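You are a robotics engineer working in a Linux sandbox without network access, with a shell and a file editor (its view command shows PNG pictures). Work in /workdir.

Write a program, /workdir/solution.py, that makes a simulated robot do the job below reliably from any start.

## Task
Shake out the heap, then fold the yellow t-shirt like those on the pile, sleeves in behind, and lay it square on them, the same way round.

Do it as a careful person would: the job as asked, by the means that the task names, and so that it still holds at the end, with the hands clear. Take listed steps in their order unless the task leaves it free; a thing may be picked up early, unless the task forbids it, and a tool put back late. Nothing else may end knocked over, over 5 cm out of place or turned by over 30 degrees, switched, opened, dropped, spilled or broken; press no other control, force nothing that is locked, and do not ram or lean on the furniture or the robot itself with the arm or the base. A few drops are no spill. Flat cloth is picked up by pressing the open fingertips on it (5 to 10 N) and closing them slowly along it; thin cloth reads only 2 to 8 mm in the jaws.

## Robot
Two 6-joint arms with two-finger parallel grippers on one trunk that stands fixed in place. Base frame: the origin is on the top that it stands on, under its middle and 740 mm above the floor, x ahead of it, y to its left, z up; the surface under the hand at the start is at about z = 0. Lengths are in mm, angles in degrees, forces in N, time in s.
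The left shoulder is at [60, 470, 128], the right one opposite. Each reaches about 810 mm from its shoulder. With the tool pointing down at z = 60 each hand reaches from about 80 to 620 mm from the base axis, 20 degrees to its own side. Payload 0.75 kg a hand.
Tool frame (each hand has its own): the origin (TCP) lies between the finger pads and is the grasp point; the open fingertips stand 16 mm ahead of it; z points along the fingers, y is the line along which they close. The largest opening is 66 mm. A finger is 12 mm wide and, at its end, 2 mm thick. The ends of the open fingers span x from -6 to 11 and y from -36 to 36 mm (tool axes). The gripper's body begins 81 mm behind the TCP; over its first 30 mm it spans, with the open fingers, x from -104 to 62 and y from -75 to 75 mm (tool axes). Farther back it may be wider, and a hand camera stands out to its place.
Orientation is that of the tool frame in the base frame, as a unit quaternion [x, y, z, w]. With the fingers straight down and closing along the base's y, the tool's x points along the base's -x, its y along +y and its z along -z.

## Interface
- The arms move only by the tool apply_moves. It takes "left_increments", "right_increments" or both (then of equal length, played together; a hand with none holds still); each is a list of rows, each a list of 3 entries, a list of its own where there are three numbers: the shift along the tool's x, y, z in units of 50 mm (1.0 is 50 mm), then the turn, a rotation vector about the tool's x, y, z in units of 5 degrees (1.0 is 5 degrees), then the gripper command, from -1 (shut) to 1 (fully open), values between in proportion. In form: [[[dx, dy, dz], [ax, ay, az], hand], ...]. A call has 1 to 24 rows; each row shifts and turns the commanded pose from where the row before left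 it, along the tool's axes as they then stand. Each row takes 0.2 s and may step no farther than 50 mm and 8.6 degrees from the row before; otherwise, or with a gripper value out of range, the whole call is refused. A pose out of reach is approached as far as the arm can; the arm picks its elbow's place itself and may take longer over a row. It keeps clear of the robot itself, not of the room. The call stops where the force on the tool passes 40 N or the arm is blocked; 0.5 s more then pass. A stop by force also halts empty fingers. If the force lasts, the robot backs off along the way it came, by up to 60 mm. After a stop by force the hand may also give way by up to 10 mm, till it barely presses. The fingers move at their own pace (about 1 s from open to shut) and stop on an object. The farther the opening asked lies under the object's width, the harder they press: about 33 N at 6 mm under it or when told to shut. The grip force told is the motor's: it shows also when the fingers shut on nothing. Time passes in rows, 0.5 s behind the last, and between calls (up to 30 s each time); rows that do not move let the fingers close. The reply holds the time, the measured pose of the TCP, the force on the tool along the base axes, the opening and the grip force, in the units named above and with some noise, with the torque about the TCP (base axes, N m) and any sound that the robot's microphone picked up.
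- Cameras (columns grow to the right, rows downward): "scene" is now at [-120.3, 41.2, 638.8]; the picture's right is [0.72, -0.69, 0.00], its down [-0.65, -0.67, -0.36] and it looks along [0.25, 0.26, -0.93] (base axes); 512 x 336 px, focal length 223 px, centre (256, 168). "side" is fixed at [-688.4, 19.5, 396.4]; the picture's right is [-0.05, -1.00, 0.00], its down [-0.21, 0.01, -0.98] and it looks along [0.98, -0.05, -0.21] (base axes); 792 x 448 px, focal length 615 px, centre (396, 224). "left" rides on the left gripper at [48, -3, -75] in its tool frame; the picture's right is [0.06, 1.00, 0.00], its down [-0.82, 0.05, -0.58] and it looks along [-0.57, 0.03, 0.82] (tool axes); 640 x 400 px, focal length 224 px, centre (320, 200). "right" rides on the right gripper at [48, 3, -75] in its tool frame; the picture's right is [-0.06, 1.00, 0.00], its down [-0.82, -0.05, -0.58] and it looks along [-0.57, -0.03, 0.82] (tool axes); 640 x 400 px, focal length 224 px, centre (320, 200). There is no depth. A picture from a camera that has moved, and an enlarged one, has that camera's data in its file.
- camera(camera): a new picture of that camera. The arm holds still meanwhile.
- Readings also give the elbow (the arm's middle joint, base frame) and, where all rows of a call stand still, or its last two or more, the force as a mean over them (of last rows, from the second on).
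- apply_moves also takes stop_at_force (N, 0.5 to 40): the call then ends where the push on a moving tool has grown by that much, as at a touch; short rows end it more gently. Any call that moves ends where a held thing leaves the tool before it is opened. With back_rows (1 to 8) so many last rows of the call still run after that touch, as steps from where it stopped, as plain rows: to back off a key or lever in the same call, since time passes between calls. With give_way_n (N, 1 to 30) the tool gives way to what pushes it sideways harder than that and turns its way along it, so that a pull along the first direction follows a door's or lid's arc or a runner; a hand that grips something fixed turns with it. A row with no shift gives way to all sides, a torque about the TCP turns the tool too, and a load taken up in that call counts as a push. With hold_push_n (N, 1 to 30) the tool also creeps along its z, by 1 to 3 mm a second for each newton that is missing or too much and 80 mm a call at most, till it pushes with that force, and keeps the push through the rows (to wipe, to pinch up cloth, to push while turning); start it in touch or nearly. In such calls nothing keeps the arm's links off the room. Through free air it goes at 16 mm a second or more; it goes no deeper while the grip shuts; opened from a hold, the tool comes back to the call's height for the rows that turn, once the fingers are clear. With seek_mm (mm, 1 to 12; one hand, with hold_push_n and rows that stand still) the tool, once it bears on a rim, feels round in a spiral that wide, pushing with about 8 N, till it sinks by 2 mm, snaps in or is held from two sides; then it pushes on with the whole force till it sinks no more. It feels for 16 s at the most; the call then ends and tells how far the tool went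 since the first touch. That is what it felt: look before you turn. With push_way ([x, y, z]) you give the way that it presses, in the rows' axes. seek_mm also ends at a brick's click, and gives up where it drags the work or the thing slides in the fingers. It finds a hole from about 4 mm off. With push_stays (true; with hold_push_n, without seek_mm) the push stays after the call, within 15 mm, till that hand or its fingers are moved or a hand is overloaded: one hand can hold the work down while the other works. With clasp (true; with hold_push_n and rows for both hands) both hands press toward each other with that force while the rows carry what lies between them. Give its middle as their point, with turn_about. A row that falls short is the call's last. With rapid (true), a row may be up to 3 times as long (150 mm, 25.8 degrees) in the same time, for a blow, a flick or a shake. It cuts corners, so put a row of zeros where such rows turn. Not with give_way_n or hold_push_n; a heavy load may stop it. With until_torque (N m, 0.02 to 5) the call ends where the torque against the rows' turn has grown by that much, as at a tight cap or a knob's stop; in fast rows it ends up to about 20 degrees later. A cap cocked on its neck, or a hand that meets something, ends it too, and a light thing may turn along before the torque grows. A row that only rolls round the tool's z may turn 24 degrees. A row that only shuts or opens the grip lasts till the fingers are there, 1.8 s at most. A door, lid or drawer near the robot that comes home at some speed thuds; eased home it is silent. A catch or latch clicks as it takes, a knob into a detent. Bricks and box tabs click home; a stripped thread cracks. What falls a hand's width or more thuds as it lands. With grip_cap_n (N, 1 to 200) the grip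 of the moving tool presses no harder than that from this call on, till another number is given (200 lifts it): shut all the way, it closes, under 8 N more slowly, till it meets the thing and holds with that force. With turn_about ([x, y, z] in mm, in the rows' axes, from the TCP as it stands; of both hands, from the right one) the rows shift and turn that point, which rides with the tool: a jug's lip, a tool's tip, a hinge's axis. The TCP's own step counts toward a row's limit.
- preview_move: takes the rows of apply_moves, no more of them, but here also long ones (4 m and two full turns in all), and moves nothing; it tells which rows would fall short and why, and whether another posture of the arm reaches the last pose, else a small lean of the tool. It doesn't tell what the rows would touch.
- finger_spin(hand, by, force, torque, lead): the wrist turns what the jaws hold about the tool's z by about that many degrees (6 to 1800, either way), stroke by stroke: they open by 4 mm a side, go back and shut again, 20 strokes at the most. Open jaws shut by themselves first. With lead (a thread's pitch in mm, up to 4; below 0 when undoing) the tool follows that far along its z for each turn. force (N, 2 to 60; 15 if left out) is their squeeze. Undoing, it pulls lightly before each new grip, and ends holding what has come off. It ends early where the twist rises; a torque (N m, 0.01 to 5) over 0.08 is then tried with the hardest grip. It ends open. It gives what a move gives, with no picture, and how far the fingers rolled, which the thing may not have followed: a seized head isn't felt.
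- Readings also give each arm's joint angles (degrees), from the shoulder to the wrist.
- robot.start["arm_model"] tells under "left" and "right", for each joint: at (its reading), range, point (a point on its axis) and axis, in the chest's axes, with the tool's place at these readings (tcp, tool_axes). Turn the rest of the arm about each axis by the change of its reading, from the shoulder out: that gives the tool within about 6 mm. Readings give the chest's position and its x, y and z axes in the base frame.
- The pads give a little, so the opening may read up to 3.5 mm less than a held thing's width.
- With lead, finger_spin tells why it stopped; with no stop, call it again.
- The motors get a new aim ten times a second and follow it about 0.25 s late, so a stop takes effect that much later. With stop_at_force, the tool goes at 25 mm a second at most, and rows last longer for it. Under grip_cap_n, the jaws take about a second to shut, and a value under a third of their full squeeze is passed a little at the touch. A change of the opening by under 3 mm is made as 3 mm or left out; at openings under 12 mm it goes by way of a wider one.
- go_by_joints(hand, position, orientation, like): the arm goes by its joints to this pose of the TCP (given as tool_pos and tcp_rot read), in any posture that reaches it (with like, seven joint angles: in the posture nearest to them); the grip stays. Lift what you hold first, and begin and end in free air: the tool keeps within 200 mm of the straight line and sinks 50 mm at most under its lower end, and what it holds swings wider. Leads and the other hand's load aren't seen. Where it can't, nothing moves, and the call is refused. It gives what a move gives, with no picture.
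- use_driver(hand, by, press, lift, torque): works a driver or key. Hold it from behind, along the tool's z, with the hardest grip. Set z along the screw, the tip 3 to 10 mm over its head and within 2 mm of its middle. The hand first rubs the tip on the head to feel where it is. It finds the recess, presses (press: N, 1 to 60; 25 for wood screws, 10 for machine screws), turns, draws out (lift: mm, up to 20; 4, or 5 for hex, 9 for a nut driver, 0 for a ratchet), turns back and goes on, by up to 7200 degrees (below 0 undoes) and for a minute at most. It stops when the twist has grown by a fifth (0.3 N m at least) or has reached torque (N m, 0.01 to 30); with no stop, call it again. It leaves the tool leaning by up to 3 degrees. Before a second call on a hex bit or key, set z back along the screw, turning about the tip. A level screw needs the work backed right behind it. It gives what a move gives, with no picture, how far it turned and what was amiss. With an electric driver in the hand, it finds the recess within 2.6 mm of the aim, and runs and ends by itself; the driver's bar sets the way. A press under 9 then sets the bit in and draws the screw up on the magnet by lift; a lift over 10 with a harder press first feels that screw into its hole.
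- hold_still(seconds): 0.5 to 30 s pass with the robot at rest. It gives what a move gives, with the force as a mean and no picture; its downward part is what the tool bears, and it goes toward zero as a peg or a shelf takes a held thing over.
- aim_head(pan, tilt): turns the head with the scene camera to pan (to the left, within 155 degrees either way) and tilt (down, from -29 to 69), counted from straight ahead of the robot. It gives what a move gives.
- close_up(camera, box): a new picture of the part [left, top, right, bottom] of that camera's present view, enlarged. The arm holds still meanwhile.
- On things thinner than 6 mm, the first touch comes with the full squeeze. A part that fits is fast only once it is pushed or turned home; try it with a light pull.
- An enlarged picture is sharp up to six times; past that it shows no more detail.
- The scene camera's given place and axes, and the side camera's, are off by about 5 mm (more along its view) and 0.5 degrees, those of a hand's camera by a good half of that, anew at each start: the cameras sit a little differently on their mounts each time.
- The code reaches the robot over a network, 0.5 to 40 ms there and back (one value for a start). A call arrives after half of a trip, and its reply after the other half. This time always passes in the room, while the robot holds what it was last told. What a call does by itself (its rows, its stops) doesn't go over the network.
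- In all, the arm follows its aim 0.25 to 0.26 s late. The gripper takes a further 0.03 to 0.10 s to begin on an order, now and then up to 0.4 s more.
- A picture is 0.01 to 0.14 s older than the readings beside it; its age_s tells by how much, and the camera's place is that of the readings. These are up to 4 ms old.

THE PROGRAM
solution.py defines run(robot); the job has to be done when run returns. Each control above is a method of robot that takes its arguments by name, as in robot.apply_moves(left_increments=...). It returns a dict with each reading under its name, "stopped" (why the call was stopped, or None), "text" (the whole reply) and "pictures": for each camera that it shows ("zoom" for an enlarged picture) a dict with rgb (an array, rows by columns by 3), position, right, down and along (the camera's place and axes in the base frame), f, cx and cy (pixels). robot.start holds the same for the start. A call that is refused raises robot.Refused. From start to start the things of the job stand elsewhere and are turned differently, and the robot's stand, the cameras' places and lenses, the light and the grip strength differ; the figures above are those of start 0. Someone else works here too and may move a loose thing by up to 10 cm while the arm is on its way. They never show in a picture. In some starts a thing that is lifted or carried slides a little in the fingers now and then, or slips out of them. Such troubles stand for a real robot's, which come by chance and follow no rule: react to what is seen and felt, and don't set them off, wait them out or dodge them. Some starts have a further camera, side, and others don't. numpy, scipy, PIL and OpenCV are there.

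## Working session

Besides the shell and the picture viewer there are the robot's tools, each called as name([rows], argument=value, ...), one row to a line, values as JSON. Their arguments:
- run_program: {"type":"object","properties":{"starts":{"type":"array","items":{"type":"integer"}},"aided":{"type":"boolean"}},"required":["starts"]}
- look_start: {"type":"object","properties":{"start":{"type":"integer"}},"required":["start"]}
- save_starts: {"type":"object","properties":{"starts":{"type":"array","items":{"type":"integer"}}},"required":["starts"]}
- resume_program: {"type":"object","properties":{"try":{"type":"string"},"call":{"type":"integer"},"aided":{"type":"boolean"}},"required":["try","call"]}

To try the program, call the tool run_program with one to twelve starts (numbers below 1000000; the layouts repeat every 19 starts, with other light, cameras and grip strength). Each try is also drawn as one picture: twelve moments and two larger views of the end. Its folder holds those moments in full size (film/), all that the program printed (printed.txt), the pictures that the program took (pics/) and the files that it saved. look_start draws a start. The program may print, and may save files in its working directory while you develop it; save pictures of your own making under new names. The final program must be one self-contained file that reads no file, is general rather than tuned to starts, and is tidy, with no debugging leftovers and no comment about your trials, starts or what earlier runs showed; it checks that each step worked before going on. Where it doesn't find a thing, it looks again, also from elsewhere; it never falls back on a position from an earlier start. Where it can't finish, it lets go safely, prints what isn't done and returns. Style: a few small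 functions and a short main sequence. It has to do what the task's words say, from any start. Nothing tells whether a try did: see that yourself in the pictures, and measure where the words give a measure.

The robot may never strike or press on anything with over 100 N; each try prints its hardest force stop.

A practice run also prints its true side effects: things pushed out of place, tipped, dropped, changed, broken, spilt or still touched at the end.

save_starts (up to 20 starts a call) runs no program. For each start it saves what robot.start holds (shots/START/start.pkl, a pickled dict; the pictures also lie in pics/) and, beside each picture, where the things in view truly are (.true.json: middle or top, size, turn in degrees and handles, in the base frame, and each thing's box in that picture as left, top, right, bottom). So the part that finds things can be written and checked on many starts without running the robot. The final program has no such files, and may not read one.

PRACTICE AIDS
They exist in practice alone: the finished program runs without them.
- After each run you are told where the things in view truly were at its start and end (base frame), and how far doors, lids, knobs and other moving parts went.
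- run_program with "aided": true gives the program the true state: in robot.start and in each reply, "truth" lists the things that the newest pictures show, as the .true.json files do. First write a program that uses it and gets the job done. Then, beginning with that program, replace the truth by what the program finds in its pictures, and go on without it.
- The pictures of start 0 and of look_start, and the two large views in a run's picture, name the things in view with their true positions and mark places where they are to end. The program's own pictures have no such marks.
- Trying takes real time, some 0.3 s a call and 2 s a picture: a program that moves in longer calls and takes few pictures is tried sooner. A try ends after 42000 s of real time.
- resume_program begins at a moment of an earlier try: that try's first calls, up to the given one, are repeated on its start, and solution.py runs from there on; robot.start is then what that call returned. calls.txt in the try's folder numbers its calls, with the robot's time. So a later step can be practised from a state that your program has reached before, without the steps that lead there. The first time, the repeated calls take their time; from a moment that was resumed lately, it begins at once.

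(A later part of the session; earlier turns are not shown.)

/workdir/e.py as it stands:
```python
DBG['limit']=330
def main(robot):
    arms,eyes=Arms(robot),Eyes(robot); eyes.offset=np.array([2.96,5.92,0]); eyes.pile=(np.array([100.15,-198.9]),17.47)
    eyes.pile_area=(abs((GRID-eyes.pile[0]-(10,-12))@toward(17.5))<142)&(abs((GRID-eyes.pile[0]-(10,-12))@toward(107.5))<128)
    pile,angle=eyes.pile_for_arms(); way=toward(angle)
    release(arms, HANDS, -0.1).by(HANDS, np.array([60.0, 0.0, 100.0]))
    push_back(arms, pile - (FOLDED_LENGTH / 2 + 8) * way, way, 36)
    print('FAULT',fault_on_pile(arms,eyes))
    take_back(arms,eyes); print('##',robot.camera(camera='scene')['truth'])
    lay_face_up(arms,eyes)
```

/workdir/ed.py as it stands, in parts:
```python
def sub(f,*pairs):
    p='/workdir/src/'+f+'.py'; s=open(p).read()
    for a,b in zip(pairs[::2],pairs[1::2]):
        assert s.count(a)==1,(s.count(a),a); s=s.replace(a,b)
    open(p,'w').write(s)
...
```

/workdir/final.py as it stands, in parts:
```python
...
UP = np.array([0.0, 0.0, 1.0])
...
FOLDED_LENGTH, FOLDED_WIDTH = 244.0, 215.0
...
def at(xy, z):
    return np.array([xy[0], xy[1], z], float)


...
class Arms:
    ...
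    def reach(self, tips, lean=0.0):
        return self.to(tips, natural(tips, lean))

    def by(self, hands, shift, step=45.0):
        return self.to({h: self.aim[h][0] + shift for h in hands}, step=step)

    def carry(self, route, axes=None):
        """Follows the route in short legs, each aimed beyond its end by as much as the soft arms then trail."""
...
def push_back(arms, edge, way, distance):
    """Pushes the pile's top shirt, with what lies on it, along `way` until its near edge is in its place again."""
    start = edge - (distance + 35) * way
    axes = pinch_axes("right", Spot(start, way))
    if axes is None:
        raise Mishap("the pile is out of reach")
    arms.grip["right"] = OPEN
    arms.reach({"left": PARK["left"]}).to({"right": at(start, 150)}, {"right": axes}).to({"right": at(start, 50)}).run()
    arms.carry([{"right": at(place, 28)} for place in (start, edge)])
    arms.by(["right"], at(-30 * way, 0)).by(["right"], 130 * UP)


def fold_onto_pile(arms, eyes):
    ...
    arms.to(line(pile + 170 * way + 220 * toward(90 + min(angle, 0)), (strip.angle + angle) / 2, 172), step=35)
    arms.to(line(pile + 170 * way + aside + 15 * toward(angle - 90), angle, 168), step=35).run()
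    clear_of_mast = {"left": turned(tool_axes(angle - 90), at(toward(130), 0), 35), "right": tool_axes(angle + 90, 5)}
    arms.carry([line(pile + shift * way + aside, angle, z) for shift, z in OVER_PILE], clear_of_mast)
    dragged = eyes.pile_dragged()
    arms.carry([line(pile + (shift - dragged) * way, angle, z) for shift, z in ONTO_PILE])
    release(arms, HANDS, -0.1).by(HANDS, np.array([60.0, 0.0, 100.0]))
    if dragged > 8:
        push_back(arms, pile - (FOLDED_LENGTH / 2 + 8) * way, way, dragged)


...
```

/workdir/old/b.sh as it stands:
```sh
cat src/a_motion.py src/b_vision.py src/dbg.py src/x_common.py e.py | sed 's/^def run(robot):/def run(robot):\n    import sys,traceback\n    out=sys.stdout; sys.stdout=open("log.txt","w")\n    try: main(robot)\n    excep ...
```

```bash
cd /workdir; cat src/b_vision.py; cat src/dbg.py; cat b.sh; cat flow.sh; cat ev.py
```

```text
def project(picture, points):
    d = np.asarray(points, float) - picture["position"]
    depth = np.maximum(d @ picture["along"], 1.0)
    return np.stack([picture["cx"] + picture["f"] * (d @ picture["right"]) / depth,
                     picture["cy"] + picture["f"] * (d @ picture["down"]) / depth], -1)


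def on_level(picture, pixel, z):
    """The point at height z that a pixel shows."""
    ray = picture["along"] + np.dot(np.subtract(pixel, (picture["cx"], picture["cy"])) / picture["f"],
                                    [picture["right"], picture["down"]])
    return picture["position"] + ray * (z - picture["position"][2]) / ray[2]


def from_above(pictures, z):
    """The pictures drawn on the level plane at height z; later ones cover earlier ones."""
    points = np.dstack([GRID, np.full(GRID.shape[:2], float(z))])
    plan = np.zeros(points.shape, np.uint8)
    for picture in pictures:
        uv = (project(picture, points) - 0.5).astype(np.float32)
        cv2.remap(picture["rgb"], uv, None, cv2.INTER_LINEAR, plan, cv2.BORDER_TRANSPARENT)
    return plan


def yellow(plan):
    """Where the plan is clearly yellower than the table."""
    rgb = cv2.GaussianBlur(plan.astype(np.float32), (0, 0), 0.8)
    warm = rgb[..., :2].min(2)
    yellowness = (warm - rgb[..., 2]) / np.maximum(warm, 90.0)
    return ndimage.binary_opening(yellowness > 0.19 + 0.7 * np.percentile(yellowness[warm > 90], 40))


def blobs(mask, least=2500.0):
    labels, count = ndimage.label(mask)
    areas = np.bincount(labels.ravel()) * CELL**2
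    return [ndimage.binary_fill_holes(labels == k) for k in np.argsort(-areas) if k and areas[k] >= least]


def cells_at(cells, points):
    return ndimage.map_coordinates(cells.astype(np.float32), np.moveaxis((GRID[0, 0] - points) / CELL, -1, 0), order=1)


def ink(plan, mask):
    """How much darker than the cloth around them its fine lines are: seams and print."""
    green = cv2.GaussianBlur(plan[..., 1].astype(np.float32), (0, 0), 0.5) + 1
    return (1 - green / cv2.morphologyEx(green, cv2.MORPH_CLOSE, np.ones((5, 5)))) * ndimage.binary_erosion(mask, iterations=6)


def pattern_depth(points):
    """How far points lie inside the shirt's pattern; 0 outside."""
    shape = np.zeros((200, 200), np.uint8)
    cv2.fillPoly(shape, [np.int32((PATTERN[:, ::-1] + 300) / 4)], 1)
    index = np.clip((points + 300) / 4, 0, 199).astype(np.int16)
    return 4 * cv2.distanceTransform(shape, cv2.DIST_L2, 3)[index[..., 0], index[..., 1]]


def fit_draped(cloth, left, right):
    """Matches the pattern, doubled along the line between the hands, to the cloth that trails from them.

    Gives the overlap and, for both hem corners and both cuffs, the place, the way it points and whether it lies free."""
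    span, middle, along = np.linalg.norm(left - right), (left + right) / 2, unit(left - right)
    frame = np.array([along, [-along[1], along[0]]])
    probes = np.mgrid[-350:351:12, 24:460:12].reshape(2, -1).T.astype(np.float32)
    seen = cells_at(cloth, middle + probes @ frame) > 0.5
    rim = np.mgrid[10:500:16, -256:257:16].reshape(2, -1).T.astype(np.float32)
    rim = rim[(pattern_depth(rim) > 4) & (pattern_depth(rim) < 24)]
    first, second = (rim[k] for k in np.nonzero(abs(np.linalg.norm(rim[:, None] - rim, axis=2) - span) < 55))
    if not len(first):
        return 0.0, []
    ways = (first - second) / np.linalg.norm(first - second, axis=1, keepdims=True)
    frames, middles = np.stack([ways, ways[:, ::-1] * np.float32([-1, 1])], 1), (first + second)[:, None] / 2
    covered = sum(pattern_depth(middles + probes * np.float32([1, side]) @ frames) for side in (1, -1)) > 0
    overlap = (covered & seen).sum(1) / np.maximum((covered | seen).sum(1), 1)
    k = np.argmax(overlap)
    corners = []
    for place, way in CORNERS:
        place, way = frames[k] @ (place - middles[k, 0]), frames[k] @ way
        free = pattern_depth(middles[k, 0] + place * [1, -1] @ frames[k]) == 0 and abs(place[1]) > 70
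        side = [1, np.sign(place[1])]
        corners.append(Corner(middle + place * side @ frame, way * side @ frame, free))
    return overlap[k], corners


def spot_at(points, corner):
    """The spot to pinch a corner of the points by."""
    inward = unit(points[np.linalg.norm(points - corner, axis=1) < 50].mean(0) - corner)
    return Spot(corner + 15 * inward, inward)


def corner_near(points, guess, way):
    """The spot to pinch the corner by that lies about `guess` and points along `way`."""
    corner = points[np.argmax(points @ way - 0.3 * np.linalg.norm(points - guess, axis=1))]
    if np.linalg.norm(corner - guess) > 130:
        raise Mishap("a corner of the shirt is not where it should be")
    return spot_at(points, corner)


def tucked_under(points, spot):
    """Whether the square corner at the spot looks blunt."""
    near = np.linalg.norm(points - spot.place + 15 * spot.inward, axis=1) < 40
    return 360 * near.sum() * CELL**2 / (math.pi * 40**2) > 128


class Outline:
    """Cloth that lies roughly lengthwise away from the robot, in its own axes: s along it and t to its left."""

    def __init__(self, points, angle=None):
        self.angle = wrap(cv2.minAreaRect(points.astype(np.float32))[2], 90.0) if angle is None else angle
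        self.along, self.across = toward(self.angle), toward(self.angle + 90)
        self.s, self.t = points @ self.along, points @ self.across
        self.near, self.far = np.percentile(self.s, [0.3, 99.9])
        self.length = self.far - self.near

    def place(self, s, t):
        return s * self.along + t * self.across

    def edges(self, s):
        """The right and the left edge at s."""
        band = self.t[abs(self.s - s) < 8]
        if not len(band):
            raise Mishap("the shirt is shorter than it should be")
        return np.array([band.min(), band.max()])

    def ends(self, t):
        """The near and the far end at t."""
        band = self.s[abs(self.t - t) < 8]
        if not len(band):
            raise Mishap("the shirt is narrower than it should be")
        return np.array([band.min(), band.max()])


def as_pile(points):
    """Middle and collar heading of the points if they look like the pile, else None.

    The camera also sees the pile's left flank, so the width is counted from its right edge."""
    shape = Outline(points)
    right, left = np.percentile(shape.t, [0.5, 99.5])
    filled = len(points) * CELL**2 / (shape.length * (left - right))
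    if filled > 0.85 and abs(shape.length - FOLDED_LENGTH - 5) < 25 and abs(left - right - FOLDED_WIDTH - 8) < 25:
        return shape.place(shape.near + FOLDED_LENGTH / 2, right + FOLDED_WIDTH / 2 - 3), shape.angle
    return None


def collar_seam(lines):
    """The (s, t) of the neck at which the lines on a folded shirt best follow the collar's seam, and how dark they are there."""
    lines = ndimage.gaussian_filter(np.clip(lines, 0.0, 0.13), 1.0)
    turns = np.radians(np.arange(-70, 71, 4))
    necks = np.mgrid[80:151:2, -50:51:2].reshape(2, -1).T
    fits = []
    for half_width in (62, 67, 72, 77):
        seams = necks[:, None] + np.stack([-68 * np.cos(turns), half_width * np.sin(turns)], 1)
        darkness = ndimage.map_coordinates(lines, np.moveaxis(seams - PILE_S[0], -1, 0) / CELL, order=1).mean(1)
        fits.append((darkness.max() - np.median(darkness), necks[np.argmax(darkness)]))
    return max(fits, key=lambda fit: fit[0])[::-1]


def fingertip_in(picture, tip, axes):
    """Where the picture shows the shut fingertips that are read at `tip` on the table, or None."""
    grey = cv2.GaussianBlur(picture["rgb"].mean(2).astype(np.float32), (0, 0), 1.0)
    pixels = np.dstack(np.meshgrid(np.arange(grey.shape[1]), np.arange(grey.shape[0]))) + 0.5
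    centre = project(picture, tip)
    near = np.linalg.norm(pixels - centre, axis=2) < 36 * picture["f"] / ((tip - picture["position"]) @ picture["along"])
    finger, table = np.percentile(grey[near], [2, 80])
    if finger > 0.6 * table:
        return None
    dark = pixels[near & (grey < finger + 0.3 * (table - finger))]
    ahead = dark @ unit(project(picture, tip + axes[:, 2]) - centre)
    return on_level(picture, dark[ahead > ahead.max() - 4].mean(0), 0.0)


class Eyes:
    """Finds the shirt and the pile with the head camera."""

    def __init__(self, robot):
        self.robot = robot
        self.offset = np.zeros(3)
        self.pile, self.pile_edge, self.pile_area = None, None, np.zeros(GRID.shape[:2], bool)
        self.turn_to(0)

    def turn_to(self, pan):
        self.pan = pan
        self.robot.aim_head(pan=pan, tilt=63)
        self.view = self.robot.camera(camera="scene")["pictures"]["scene"]

    def close_up(self, xs, ys):
        """An enlarged picture of that part of the table, its camera put right by the offset."""
        pixels = project(self.view, [(x, y, 0) for x in xs for y in ys])
        box = [*np.maximum(pixels.min(0) - 3, 0), *np.minimum(pixels.max(0) + 3, self.view["rgb"].shape[1::-1])]
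        picture = self.robot.close_up(camera="scene", box=[int(edge) for edge in box])["pictures"]["zoom"]
        return {**picture, "position": picture["position"] + self.offset}

    def raised(self, points, z):
        """The true places of points of the plan that lie at height z."""
        camera = self.view["position"] + self.offset
        return camera[:2] + (points - camera[:2]) * (camera[2] - z) / (camera[2] - CLOTH_LEVEL)

    def look(self):
        """Draws a new plan of the table."""
        self.plan = from_above([self.close_up(xs, ys) for xs, ys in TILES], CLOTH_LEVEL)
        self.cloth = yellow(self.plan)

    def find_pile(self):
        """Notes the pile's middle and heading, if it shows."""
        for blob in blobs(self.cloth):
            found = as_pile(self.raised(GRID[blob], 32.0))
            if found and found[0][1] < -60:
                self.pile = found
                self.pile_area, self.pile_edge = ndimage.binary_dilation(blob, iterations=4), self.near_edge()
                return True
        return False

    def near_edge(self):
        return PILE_S[np.argmax(self.on_pile(self.cloth)[:, abs(PILE_T) < 80].mean(1) > 0.5)]

    def pile_dragged(self):
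        """How far the pile's top shirt has surely been dragged toward the robot."""
        self.look()
        return np.clip(self.pile_edge - self.near_edge() - CELL, 0, 50)

    def pile_for_arms(self):
        """The middle and heading for the arms to aim at, the near end a little aside if it would touch the right arm's foot."""
        middle, angle = self.pile
        corner = middle - FOLDED_LENGTH / 2 * toward(angle) - FOLDED_WIDTH / 2 * toward(angle + 90)
        aside = np.clip(RIGHT_FOOT_EDGE - corner[1], 0, 22)
        # The offset was measured farther out, where it is about twice as large.
        return middle - 0.45 * self.offset[:2] + 0.6 * aside * toward(angle + 65), angle - 0.2 * aside

    def shirt(self):
        """The cells of the plan that the shirt covers."""
        found = blobs(self.cloth & ~self.pile_area)
        if not found:
            raise Mishap("the shirt is not to be seen on the table")
        return found[0]

    def on_pile(self, cells):
        """The plan's cells, drawn in the pile's axes at the height of a shirt that lies on it."""
        middle, angle = self.pile
        camera = self.view["position"] + self.offset
        points = middle + PILE_S[:, None, None] * toward(angle) + PILE_T[:, None] * toward(angle + 90)
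        return cells_at(cells, camera[:2] + (points - camera[:2]) * (camera[2] - CLOTH_LEVEL) / (camera[2] - 55))


# ---------------- debug hooks (not part of the final program)
import time,sys,traceback,pickle
T0=time.time(); DBG={'n':0,'limit':300,'stage':'','data':[]}
np.set_printoptions(precision=0,suppress=True,linewidth=200)
class TimeUp(Exception): pass
def _f(x):
    if isinstance(x,np.ndarray): return '('+','.join(_f(v) for v in x.ravel())+')' if x.size<7 else f'<{x.shape}>'
    if isinstance(x,(float,np.floating)): return f'{x:.2f}' if abs(x)<1.5 else f'{x:.0f}'
    if isinstance(x,dict): return '{'+' '.join(f'{k[0]}:{_f(v)}' for k,v in x.items())+'}' if len(x)<4 else '{..}'
    if isinstance(x,(list,tuple)): return '['+' '.join(_f(v) for v in x)+']'
    if isinstance(x,Outline): return f'<a={x.angle:.0f} {x.near:.0f}..{x.far:.0f} L={x.length:.0f}>'
    if isinstance(x,(Arms,Eyes)): return ''
    return str(x)
def st(A,tag=''):
    r=A.reply; s=f"      {tag} t={r['time']} real={time.time()-T0:.0f}"
    for h in HANDS: s+=f" | {h[0]} {_f(A.tip(h))} e{_f((A.tip(h)-A.commanded[h][0]).astype(int))} ln={math.degrees(math.acos(min(1,-A.pose(h)[1][2,2]))):.0f} F{_f(np.array(r[h+'_wrist_force']).astype(int))} w={A.width(h)} g={r[h+'_grip_force']:.0f}"
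    print(s+(' STOP '+r['stopped'][:70] if r['stopped'] else ''))
def truth(r):
    for t in r.get('truth') or []:
        if t['name']=='yellow t-shirt': return t
def _send(self,path,f=Arms.send):
    if self.reply['time']>DBG['limit']: raise TimeUp()
    r=f(self,path); DBG['A']=self; st(self,DBG['stage'])
    if 'out of reach' in self.reply.get('text',''): print('  !! short',re.search('out of reach.*',self.reply['text'])[0][45:])
    if DBG['stage'] in('fold_onto_pile',) and self.holding():
        DBG['k']=DBG.get('k',0)+1
        for c in ('scene',)+(('side',) if 'side' in self.robot.start['pictures'] else ()):
            q=self.robot.camera(camera=c); cv2.imwrite(f"x{DBG['k']:02d}_{c}.png",q['pictures'][c]['rgb'][...,::-1])
        DBG['data'].append(dict(name=f"x{DBG['k']:02d}",truth=q.get('truth'),tips={h:self.tip(h) for h in HANDS},pile=DBG['E'].pile))
    return r
Arms.send=_send
def _edges(self,s,f=Outline.edges):
    r=f(self,s)
    if DBG['stage'].startswith('fold'): print('w%.0f:%.0f'%(s,np.ptp(r)),end=' ')
    return r
Outline.edges=_edges
def _look(self,f=Eyes.look):
    f(self); DBG['n']+=1; name=f"p{DBG['n']:02d}_{DBG['stage']}"; DBG['E']=self
    cv2.imwrite(name+'.png',self.plan[...,::-1])
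    r=self.robot.camera(camera='scene'); t=truth(r); A=DBG.get('A')
    DBG['data'].append(dict(name=name,truth=r.get('truth'),tips=A and {h:A.tip(h) for h in HANDS},offset=self.offset,cam=self.view['position'],pile=self.pile))
    print('   LOOK',name,t and _f([t.get(k) for k in ('own_corners','neck','lies_open','top_z')]))
Eyes.look=_look
def _wrap(name,stage):
    f=globals()[name]
    def g(*a,**k):
        old=DBG['stage']
        if stage: DBG['stage']=name; print('>',name,'t=',DBG['A'].reply['time'] if 'A' in DBG else 0)
        if name=='pinch': print('  pinch',_f(list(a)),k or '')
        try: r=f(*a,**k)
        finally: DBG['stage']=old
        if r is not None and not isinstance(r,Arms): print('  =',name,_f(r))
        return r
    globals()[name]=g
for _n in 'calibrate pick_up take_by_ends drape next_hold lay_face_up lay_out fold_sides_under fold_onto_pile fault_on_pile put_down take_back push_back'.split():
    if _n in globals(): _wrap(_n,True)
def _fp(self,f=Eyes.pile_dragged):
    r=f(self); print('  = pile_dragged',_f(r)); return r
Eyes.pile_dragged=_fp
for _n in 'pinch fit_draped as_pile fingertip_in lies_flat collar_of print_offset collar_seam body_of'.split():
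    if _n in globals(): _wrap(_n,False)
def _wr(hand,tip,axes,other=None,f=within_reach):
    r=f(hand,tip,axes,other)
    if not possible(hand,tip,r[None],other)[0]: print('  !! no posture',hand,_f(tip))
    return r
within_reach=_wr
def zside(robot,name,x0,x1,y0,y1,z,cam='side'):
    if cam not in robot.start['pictures'] and cam=='side' and not DBG.get('side'): return
    pic=robot.camera(camera=cam)['pictures'][cam]; uv=project(pic,[(x,y,zz) for x in (x0,x1) for y in (y0,y1) for zz in (0,z)]); h,w=pic['rgb'].shape[:2]
    p=robot.close_up(camera=cam,box=[int(v) for v in (*np.maximum(uv.min(0),0),*np.minimum(uv.max(0),[w,h]))])['pictures']['zoom']; cv2.imwrite(name+'.png',p['rgb'][...,::-1])
main=run
def run(robot):
    out=sys.stdout; sys.stdout=open('log.txt','w')
    try:
        main(robot)
        c=DBG['E'].pile[0]
        zside(robot,'end_top',c[0]-170,c[0]+170,c[1]-170,c[1]+170,60,'scene'); zside(robot,'end_side',c[0]-170,c[0]+170,c[1]-170,c[1]+170,100)
    except Exception: traceback.print_exc(file=sys.stdout); print(traceback.format_exc()[-100:],file=out)
    finally: sys.stdout.close(); sys.stdout=out; pickle.dump(DBG['data'],open('data.pkl','wb'))
cat src/a_motion.py src/b_vision.py src/c_hands.py src/d_task.py > final.py; cat final.py src/dbg.py e.py > solution.py
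for d in $(ls -d runs/$1_start* | sort -t t -k3 -n); do echo "== ${d#*start}: $(grep -E '^>|[0-9] > |This attempt|Not done|lies folded|= collar_seam|!! short' $d/log.txt | grep -vE 'lay_face_up|next_hold|put_down|calibrate|> fault' | sed 's/^w[0-9].*\(This\|>\)/\1/; s/^> //; s/ t= /@/; s/\.[0-9]$//; s/This attempt failed:/!!/; s/take_by_ends/ends/; s/lay_out/LAY/; s/turn_over/swap/; s/fold_sides_under/U/; s/fold_onto_pile/X/' | cut -c1-70 | tr '\n' ' ')"; done
"""rectified end views against the true pile; python3 ev.py RUN"""
import sys,glob,pickle,os,json
from final import *
from g import grid
from piles import piles
np.set_printoptions(precision=0,suppress=True,linewidth=200)
ims=[]
for d in [d for r in sys.argv[1].split(',') for d in sorted(glob.glob(f'runs/{r}_start*'),key=lambda d:int(d.split('start')[-1]))]:
    s=int(d.split('start')[-1]); D=pickle.load(open(d+'/data.pkl','rb'))
    for o in [o for o in D if ('overhang' in o['name'] or 'fault' in o['name']) or 'neat' in o['name']]:
        c,a=o['pile']; F=np.array([toward(a),toward(a+90)]); cam=o['cam']+o['offset']
        pl=cv2.imread(f"{d}/{o['name']}.png")
        S,T=np.meshgrid(np.arange(170,-170,-1.),np.arange(160,-160,-1.),indexing='ij'); P=c+np.stack([S,T],-1)@F
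        P=cam[:2]+(P-cam[:2])*(cam[2]-4)/(cam[2]-52); uv=((GRID[0,0]-P)/2)[...,::-1].astype(np.float32)
        im=cv2.remap(pl,uv,None,cv2.INTER_CUBIC); px=lambda q:(int(160-q[1]),int(170-q[0]))
        cv2.rectangle(im,px((122,107)),px((-122,-107)),(255,0,0),1); txt=''
        if o['truth']:
            t=[t for t in o['truth'] if t['name']=='yellow t-shirt'][0]; p=[t for t in o['truth'] if t['name'].startswith('folded') and t['centre'][2]>20]
            c0,a0=piles(s%19).get(1,([56,-199],15))[:2]; F0=np.array([toward(a0),toward(a0+90)]); rel=lambda q:F0@(np.array(q[:2])-c0)
            C=np.array([rel(q) for q in t['corners']]); C=C[np.argsort(np.arctan2(C[:,1],C[:,0]))]
            print(d[5:8],s,'seen',rel(c),'moved',p and (rel(p[0]['centre']),p[0]['yaw']+90-a0),'NR,FR,FL,NL',*C,'neck',rel(t['neck']),t['neck'][2],'hem',*[rel(q) for q in t['own_corners'][:2]],'top',t['top_z'],'ctr',rel(t['centre']))
            for q in C: cv2.circle(im,px(q),3,(0,0,255),1)
        cv2.putText(im,f'{d[5:8]}/{s} {o["name"][:3]}',(3,14),0,.55,(160,0,160),2); ims.append(im)
cv2.imwrite('v/a.png',grid(ims,min(len(ims),6 if len(ims)>8 else 4)))
```

```bash
cd /workdir; cat ed.py; python3 - <<'E'
from ed import *
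sub('d_task','''    arms.carry([{"right": at(place, 28)} for place in (start, edge)])
    arms.by(["right"], at(-30 * way, 0)).by(["right"], 130 * UP)
''','''    arms.carry([{"right": at(place, 33)} for place in (start, edge)])
    arms.by(["right"], at(-30 * way, 0)).by(["right"], 130 * UP).reach({"right": at(edge + 120 * way, 190)})
''','(FOLDED_LENGTH / 2 + 8) * way, way, dragged','(FOLDED_LENGTH / 2 + 12) * way, way, dragged')
E
sed -i 's/FOLDED_LENGTH \/ 2 + 8/FOLDED_LENGTH \/ 2 + 12/' e.py; sh b.sh; grep -n "190)" final.py
```

```text
def sub(f,*pairs):
    p='/workdir/src/'+f+'.py'; s=open(p).read()
    for a,b in zip(pairs[::2],pairs[1::2]):
        assert s.count(a)==1,(s.count(a),a); s=s.replace(a,b)
    open(p,'w').write(s)
def func(f,name,new,indent=''):
    """replace a whole def"""
    import re
    p='/workdir/src/'+f+'.py'; s=open(p).read()
    i=s.index(f'\n{indent}def {name}(')+1
    m=re.search(r'\n\n+(?= {0,%d}\S)'%len(indent),s[i:])
    j=i+m.start() if m else len(s.rstrip('\n'))
    open(p,'w').write(s[:i]+new.strip('\n')+s[j:] if new else s[:i]+s[j:].lstrip('\n'))
853:    arms.by(["right"], at(-30 * way, 0)).by(["right"], 130 * UP).reach({"right": at(edge + 120 * way, 190)})
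```

resume_program(try="046_start172", call=140, aided=true)

```text
start 172: the program ran to its end; ended at 262 s after 94 calls; force stops 0; side effects: none; picture: runs/048_start172/film.png
truly, at the start (base frame, mm): yellow t-shirt middle [79.0, 212.0, 36.0], its own corners (two of the hem, then the upper outer ends) [[6.0, 216.0, 3.0], [91.0, 233.0, 20.0], [95.0, 111.0, 1.0], [25.0, 289.0, 1.0]], the middle of its top edge [171.0, 164.0, 3.0], 17% lying open; folded yellow t-shirt middle [97.0, -203.0, 31.0], turned -73.0 degrees; folded yellow t-shirt middle [106.0, -190.0, 10.0], turned -76.0 degrees
truly, at the end (base frame, mm): yellow t-shirt middle [346.0, 122.0, 5.0], its own corners (two of the hem, then the upper outer ends) [[86.0, 292.0, 7.0], [110.0, -44.0, 21.0], [447.0, -73.0, 1.0], [425.0, 321.0, 1.0]], the middle of its top edge [567.0, 127.0, 2.0], 93% lying open; folded yellow t-shirt middle [85.0, -202.0, 31.0], turned -79.0 degrees; folded yellow t-shirt middle [112.0, -189.0, 10.0], turned -76.0 degrees
```

```bash
cd /workdir; sh flow.sh 048; cut -c1-210 runs/048_start172/log.txt | head -70; ls runs/048_start172
```

```text
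== 172: push_back@0 take_back@151 ends@158 drape@172 ends@197 drape@212 drape@228 LAY@245 
> push_back t= 0
      push_back t=137.2 real=69 | l (308,358,211) e(-1,-6,-6) ln=6 F(8,-3,3) w=30.2 g=0 | r (55,-309,229) e(0,0,-4) ln=5 F(0,-3,-5) w=66.1 g=0
      push_back t=141.2 real=71 | l (347,440,209) e(-3,0,-5) ln=1 F(-6,0,-4) w=30.2 g=0 | r (-98,-262,53) e(-1,1,3) ln=0 F(0,1,4) w=66.1 g=0
      push_back t=141.9 real=72 | l (347,440,209) e(-3,0,-5) ln=1 F(-6,0,-3) w=30.2 g=0 | r (-97,-263,32) e(-1,1,1) ln=0 F(0,2,4) w=66.1 g=0
      push_back t=142.7 real=75 | l (347,440,209) e(-3,0,-5) ln=1 F(-5,0,-2) w=30.2 g=0 | r (-64,-258,25) e(-2,-3,-5) ln=2 F(-4,6,0) w=66.1 g=0
      push_back t=143.4 real=83 | l (347,440,209) e(-2,0,-5) ln=1 F(-5,0,-3) w=30.2 g=0 | r (-30,-245,29) e(-3,-6,-9) ln=2 F(-1,0,-5) w=66.1 g=0
> fault_on_pile t= 143.4
      fault_on_pile t=148.8 real=100 | l (348,440,210) e(-2,0,-5) ln=1 F(-4,0,-2) w=30.2 g=0 | r (217,-311,180) e(-4,2,-6) ln=1 F(5,5,2) w=66.1 g=0
      fault_on_pile t=150.2 real=101 | l (348,440,210) e(-1,0,-5) ln=1 F(-3,0,-1) w=30.2 g=0 | r (322,-398,179) e(-7,1,-6) ln=1 F(-6,-1,-4) w=66.1 g=0
   LOOK p01_fault_on_pile [[[157 -112 47] [216 -304 2] [142 -174 52] [147 -236 48]] [200 -185 43] 0.31 78]
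  = fault_on_pile the shirt is wider than the pile
FAULT the shirt is wider than the pile
> take_back t= 151.7
   LOOK p02_take_back [[[157 -112 47] [216 -304 2] [142 -174 52] [147 -236 48]] [200 -185 43] 0.31 78]
  pinch [ {l:[(156,-116) (-0.55,-0.83)]} 0.40] {'level': 45.0}
      take_back t=156.6 real=116 | l (158,-117,50) e(2,-1,4) ln=10 F(4,-11,17) w=46.6 g=1 | r (328,-400,182) e(-2,0,-2) ln=1 F(-5,-1,-2) w=66.1 g=0
      take_back t=158.3 real=145 | l (154,-116,48) e(-1,0,0) ln=10 F(-3,16,4) w=2.3 g=22 | r (328,-400,182) e(-1,0,-2) ln=1 F(-4,0,-2) w=66.1 g=0
## [{'name': 'yellow t-shirt', 'centre': [81.0, -216.0, 50.0], 'corners': [[-56.0, -152.0, 55.0], [1.0, -335.0, 58.0], [221.0, -311.0, 2.0], [128.0, -75.0, 41.0]], 'top_z': 79.0, 'own_corners': [[159.0, -115.0,
> lay_face_up t= 158.3
> take_by_ends t= 158.3
      take_by_ends t=163.8 real=197 | l (211,84,438) e(0,-11,-13) ln=46 F(3,-8,8) w=2.3 g=22 | r (330,-400,180) e(0,0,-4) ln=29 F(6,2,3) w=66.1 g=0
      take_by_ends t=167.2 real=220 | l (534,397,29) e(-5,-2,-5) ln=1 F(-12,1,-1) w=2.3 g=22 | r (330,-400,180) e(0,0,-5) ln=29 F(5,2,3) w=66.1 g=0
   LOOK p03_take_by_ends [[[219 144 11] [262 18 13] [334 258 1.00] [410 274 28]] [458 379 5] 0.40 51]
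  pinch [ {r:[(260,24) (0.27,0.96)]} 0.40] 
      take_by_ends t=170.7 real=251 | l (535,398,29) e(-4,-1,-5) ln=1 F(-10,0,0) w=2.3 g=22 | r (259,25,2) e(-1,0,1) ln=0 F(1,2,12) w=45.7 g=0
      take_by_ends t=172.5 real=264 | l (536,398,29) e(-4,-1,-5) ln=1 F(-9,0,0) w=2.3 g=22 | r (260,23,0.60) e(0,-1,0) ln=0 F(-3,-8,4) w=2.5 g=22
> drape t= 172.5
      drape t=178.0 real=329 | l (198,319,405) e(1,-1,-3) ln=31 F(4,-2,8) w=2.3 g=22 | r (152,-146,396) e(1,6,-12) ln=16 F(2,10,12) w=2.3 g=22
      drape t=181.6 real=360 | l (625,371,20) e(-9,-1,-10) ln=36 F(-11,2,1) w=2.3 g=22 | r (627,-104,17) e(-7,-1,-13) ln=36 F(-13,-9,0) w=2.3 g=22
> next_hold t= 181.6
   LOOK p04_next_hold [[[523 -39 2] [629 -121 30] [397 145 1.00] [594 192 32]] [564 321 9] 0.46 58]
  = fit_draped [0.71 [[(462,-109) (-0.70,-0.70) False] [(462,-109) (-0.70,-0.70) False] [(390,241) (-1.00,-0.00) False] [(390,241) (-1.00,-0.00) False]]]
  pinch [ {l:[(477,4) (0.97,0.24)]} 0.40] 
      lay_face_up t=187.9 real=395 | l (504,88,70) e(-3,1,-6) ln=35 F(-8,10,0) w=46.3 g=0 | r (334,-396,180) e(3,3,-4) ln=1 F(7,2,2) w=42.3 g=0
      lay_face_up t=189.4 real=397 | l (473,3,-0.20) e(-3,0,-1) ln=34 F(1,-5,6) w=45.9 g=0 | r (333,-397,180) e(3,2,-4) ln=1 F(4,0,0) w=42.3 g=0
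      lay_face_up t=191.2 real=402 | l (473,0.04,-0.31) e(-3,-3,2) ln=35 F(-8,11,8) w=0.0 g=16 | r (333,-397,180) e(2,2,-4) ln=1 F(4,0,0) w=42.3 g=0
      lay_face_up t=192.7 real=409 | l (485,6,-0.47) e(-3,0,-1) ln=35 F(1,-4,7) w=45.5 g=0 | r (333,-397,180) e(2,2,-4) ln=1 F(4,0,0) w=42.3 g=0
      lay_face_up t=194.5 real=425 | l (486,3,-0.58) e(-2,-3,3) ln=35 F(-15,19,9) w=0.0 g=17 | r (332,-397,180) e(2,2,-4) ln=1 F(4,0,0) w=42.3 g=0
      lay_face_up t=196.0 real=440 | l (499,10,0.61) e(-1,0,0) ln=40 F(-1,0,6) w=46.6 g=1 | r (333,-397,180) e(2,2,-4) ln=1 F(3,0,0) w=42.3 g=0
      lay_face_up t=197.8 real=463 | l (503,10,0.61) e(2,0,6) ln=40 F(-7,10,10) w=3.2 g=22 | r (333,-397,180) e(2,2,-4) ln=1 F(4,1,0) w=42.3 g=0
> take_by_ends t= 197.8
      take_by_ends t=203.4 real=525 | l (140,26,533) e(0,-3,-7) ln=56 F(-1,11,-17) w=3.1 g=22 | r (330,-400,180) e(0,0,-5) ln=29 F(6,2,4) w=42.3 g=0
      take_by_ends t=207.3 real=563 | l (533,397,28) e(-7,-3,-6) ln=1 F(-12,1,-1) w=3.1 g=22 | r (329,-400,179) e(0,0,-5) ln=29 F(5,1,2) w=42.3 g=0
   LOOK p05_take_by_ends [[[506 385 10] [349 280 2] [235 29 2] [259 186 7]] [269 57 5] 0.32 70]
  pinch [ {r:[(242,40) (0.29,0.96)]} 0.40] 
      take_by_ends t=211.1 real=597 | l (535,397,28) e(-4,-2,-7) ln=1 F(-9,1,0) w=3.1 g=22 | r (243,40,0.80) e(0,0,0) ln=1 F(3,7,13) w=46.1 g=0
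      take_by_ends t=212.8 real=612 | l (536,398,28) e(-4,-2,-7) ln=1 F(-8,1,0) w=3.1 g=22 | r (248,38,-1.40) e(5,-2,-3) ln=1 F(5,8,10) w=2.3 g=18
> drape t= 212.8
      drape t=218.3 real=671 | l (199,321,404) e(2,0,-4) ln=31 F(5,-2,8) w=3.1 g=22 | r (154,-141,403) e(3,6,-5) ln=16 F(1,10,11) w=2.2 g=17
      drape t=221.9 real=701 | l (629,367,19) e(-5,-3,-10) ln=36 F(-11,1,2) w=3.1 g=22 | r (628,-100,17) e(-7,0,-12) ln=36 F(-14,-9,0) w=2.2 g=18
> next_hold t= 221.9
   LOOK p06_next_hold [[[599 347 12] [456 224 19] [631 -114 18] [282 244 11]] [391 -16 8] 0.66 43]
  = fit_draped [0.88 [[(615,422) (-0.13,0.98) False] [(402,144) (-0.98,-0.13) False] [(342,267) (-0.60,0.80) True] [(637,-125) (-0.61,-0.79) False]]]
  = next_hold {l:[(294,248) (0.77,-0.64)]}
  pinch [ {l:[(294,248) (0.77,-0.64)]}] 
      lay_face_up t=226.8 real=751 | l (297,247,3) e(3,-1,1) ln=0 F(2,0,6) w=40.1 g=0 | r (630,-99,18) e(-5,0,-12) ln=36 F(-10,-6,0) w=2.2 g=18
      lay_face_up t=228.5 real=775 | l (300,247,2) e(6,-1,3) ln=1 F(3,1,15) w=3.8 g=22 | r (630,-99,18) e(-4,0,-12) ln=36 F(-8,-4,1) w=2.2 g=17
> drape t= 228.5
      drape t=233.9 real=844 | l (190,325,437) e(5,0,-3) ln=30 F(5,-1,9) w=3.4 g=22 | r (147,-152,434) e(3,7,-6) ln=19 F(3,8,12) w=2.2 g=17
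      drape t=237.9 real=892 | l (629,379,21) e(-6,0,-8) ln=36 F(-10,2,2) w=3.4 g=22 | r (630,-109,17) e(-5,-1,-12) ln=36 F(-14,-8,0) w=2.2 g=17
> next_hold t= 237.9
   LOOK p07_next_hold [[[293 302 2] [296 -41 12] [633 -123 19] [612 371 25]] [539 133 9] 0.75 45]
  = fit_draped [0.95 [[(279,297) (-0.72,0.67) True] [(292,-53) (-0.67,-0.72) True] [(627,380) (-0.04,1.00) False] [(635,-111) (-0.03,-1.00) False]]]
  = next_hold {l:[(299,294) (0.73,-0.69)] r:[(300,-29) (0.70,0.72)]}
  pinch [ {l:[(299,294) (0.73,-0.69)] r:[(300,-29) (0.70,0.72)]}] 
      lay_face_up t=242.7 real=926 | l (302,292,1.40) e(2,-1,0) ln=0 F(1,0,4) w=39.4 g=0 | r (303,-31,0.10) e(3,-1,0) ln=1 F(3,3,9) w=39.2 g=0
      lay_face_up t=243.4 real=932 | l (302,292,1.10) e(2,-1,3) ln=0 F(1,0,21) w=39.2 g=0 | r (303,-31,0.00) e(2,-1,0) ln=0 F(5,7,12) w=39.2 g=0
      lay_face_up t=245.2 real=950 | l (303,294,1.40) e(4,0,1) ln=0 F(-1,3,12) w=3.2 g=22 | r (302,-30,-0.50) e(1,0,-1) ln=0 F(0,0,5) w=2.0 g=22
> lay_out t= 245.2
      lay_out t=250.7 real=995 | l (522,283,506) e(2,-4,-10) ln=89 F(-7,4,-7) w=3.1 g=22 | r (520,-41,504) e(0,6,-12) ln=89 F(-12,-5,-10) w=1.8 g=22
calls.txt
data.pkl
end_top.png
film
film.png
log.txt
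p01_fault_on_pile.png
p02_take_back.png
p03_take_by_ends.png
p04_next_hold.png
p05_take_by_ends.png
p06_next_hold.png
p07_next_hold.png
p08_lay_face_up.png
pics
printed.txt
solution.py
```

View /workdir/runs/048_start172/film.png

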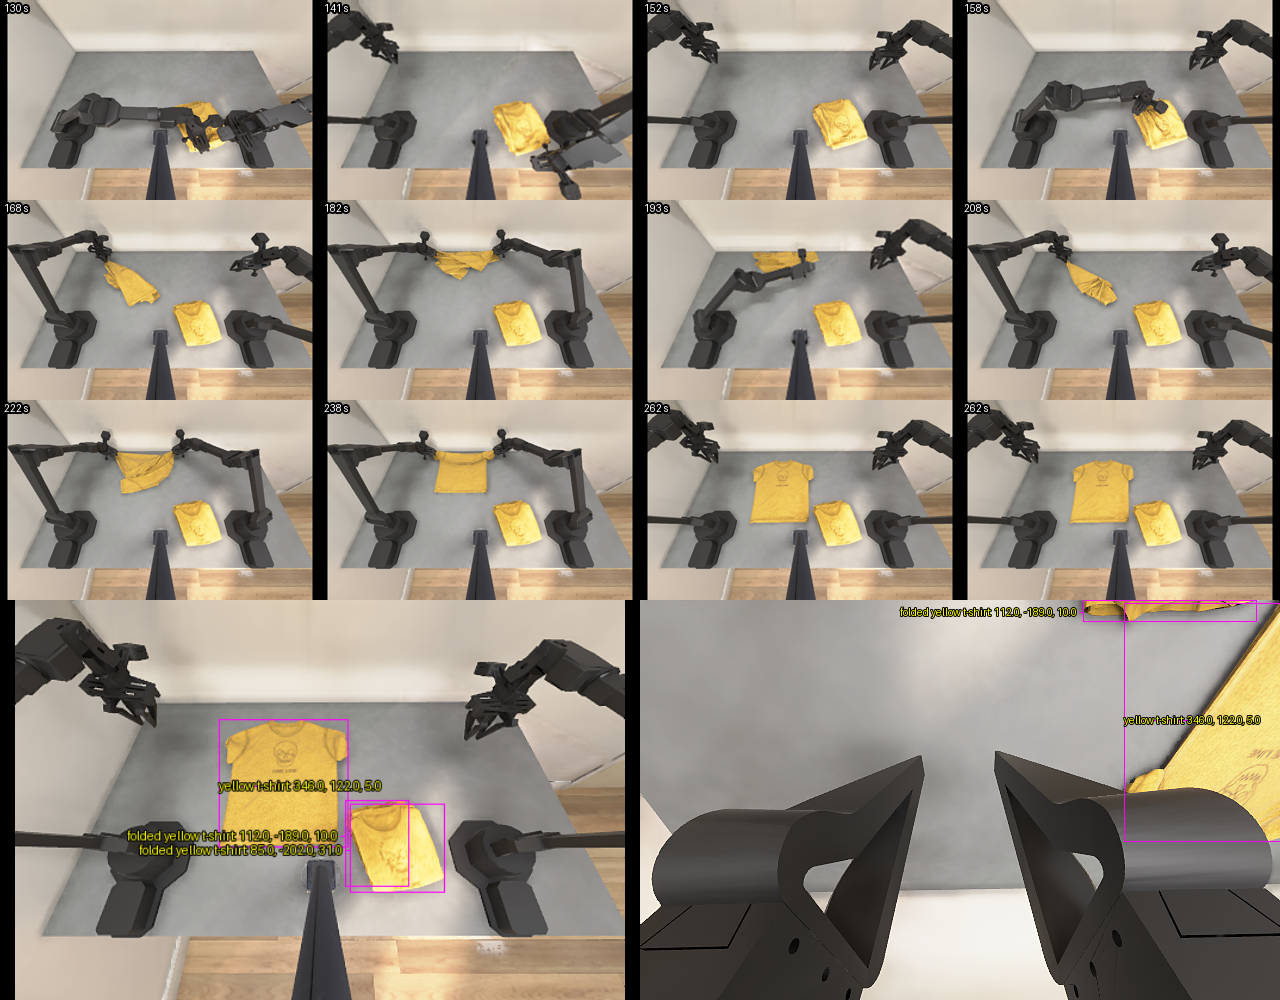

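```bash
cd /workdir; echo "DBG['limit']=520" > e.py; sh b.sh; python3 -c "import solution"
```

```text
(no output)
```

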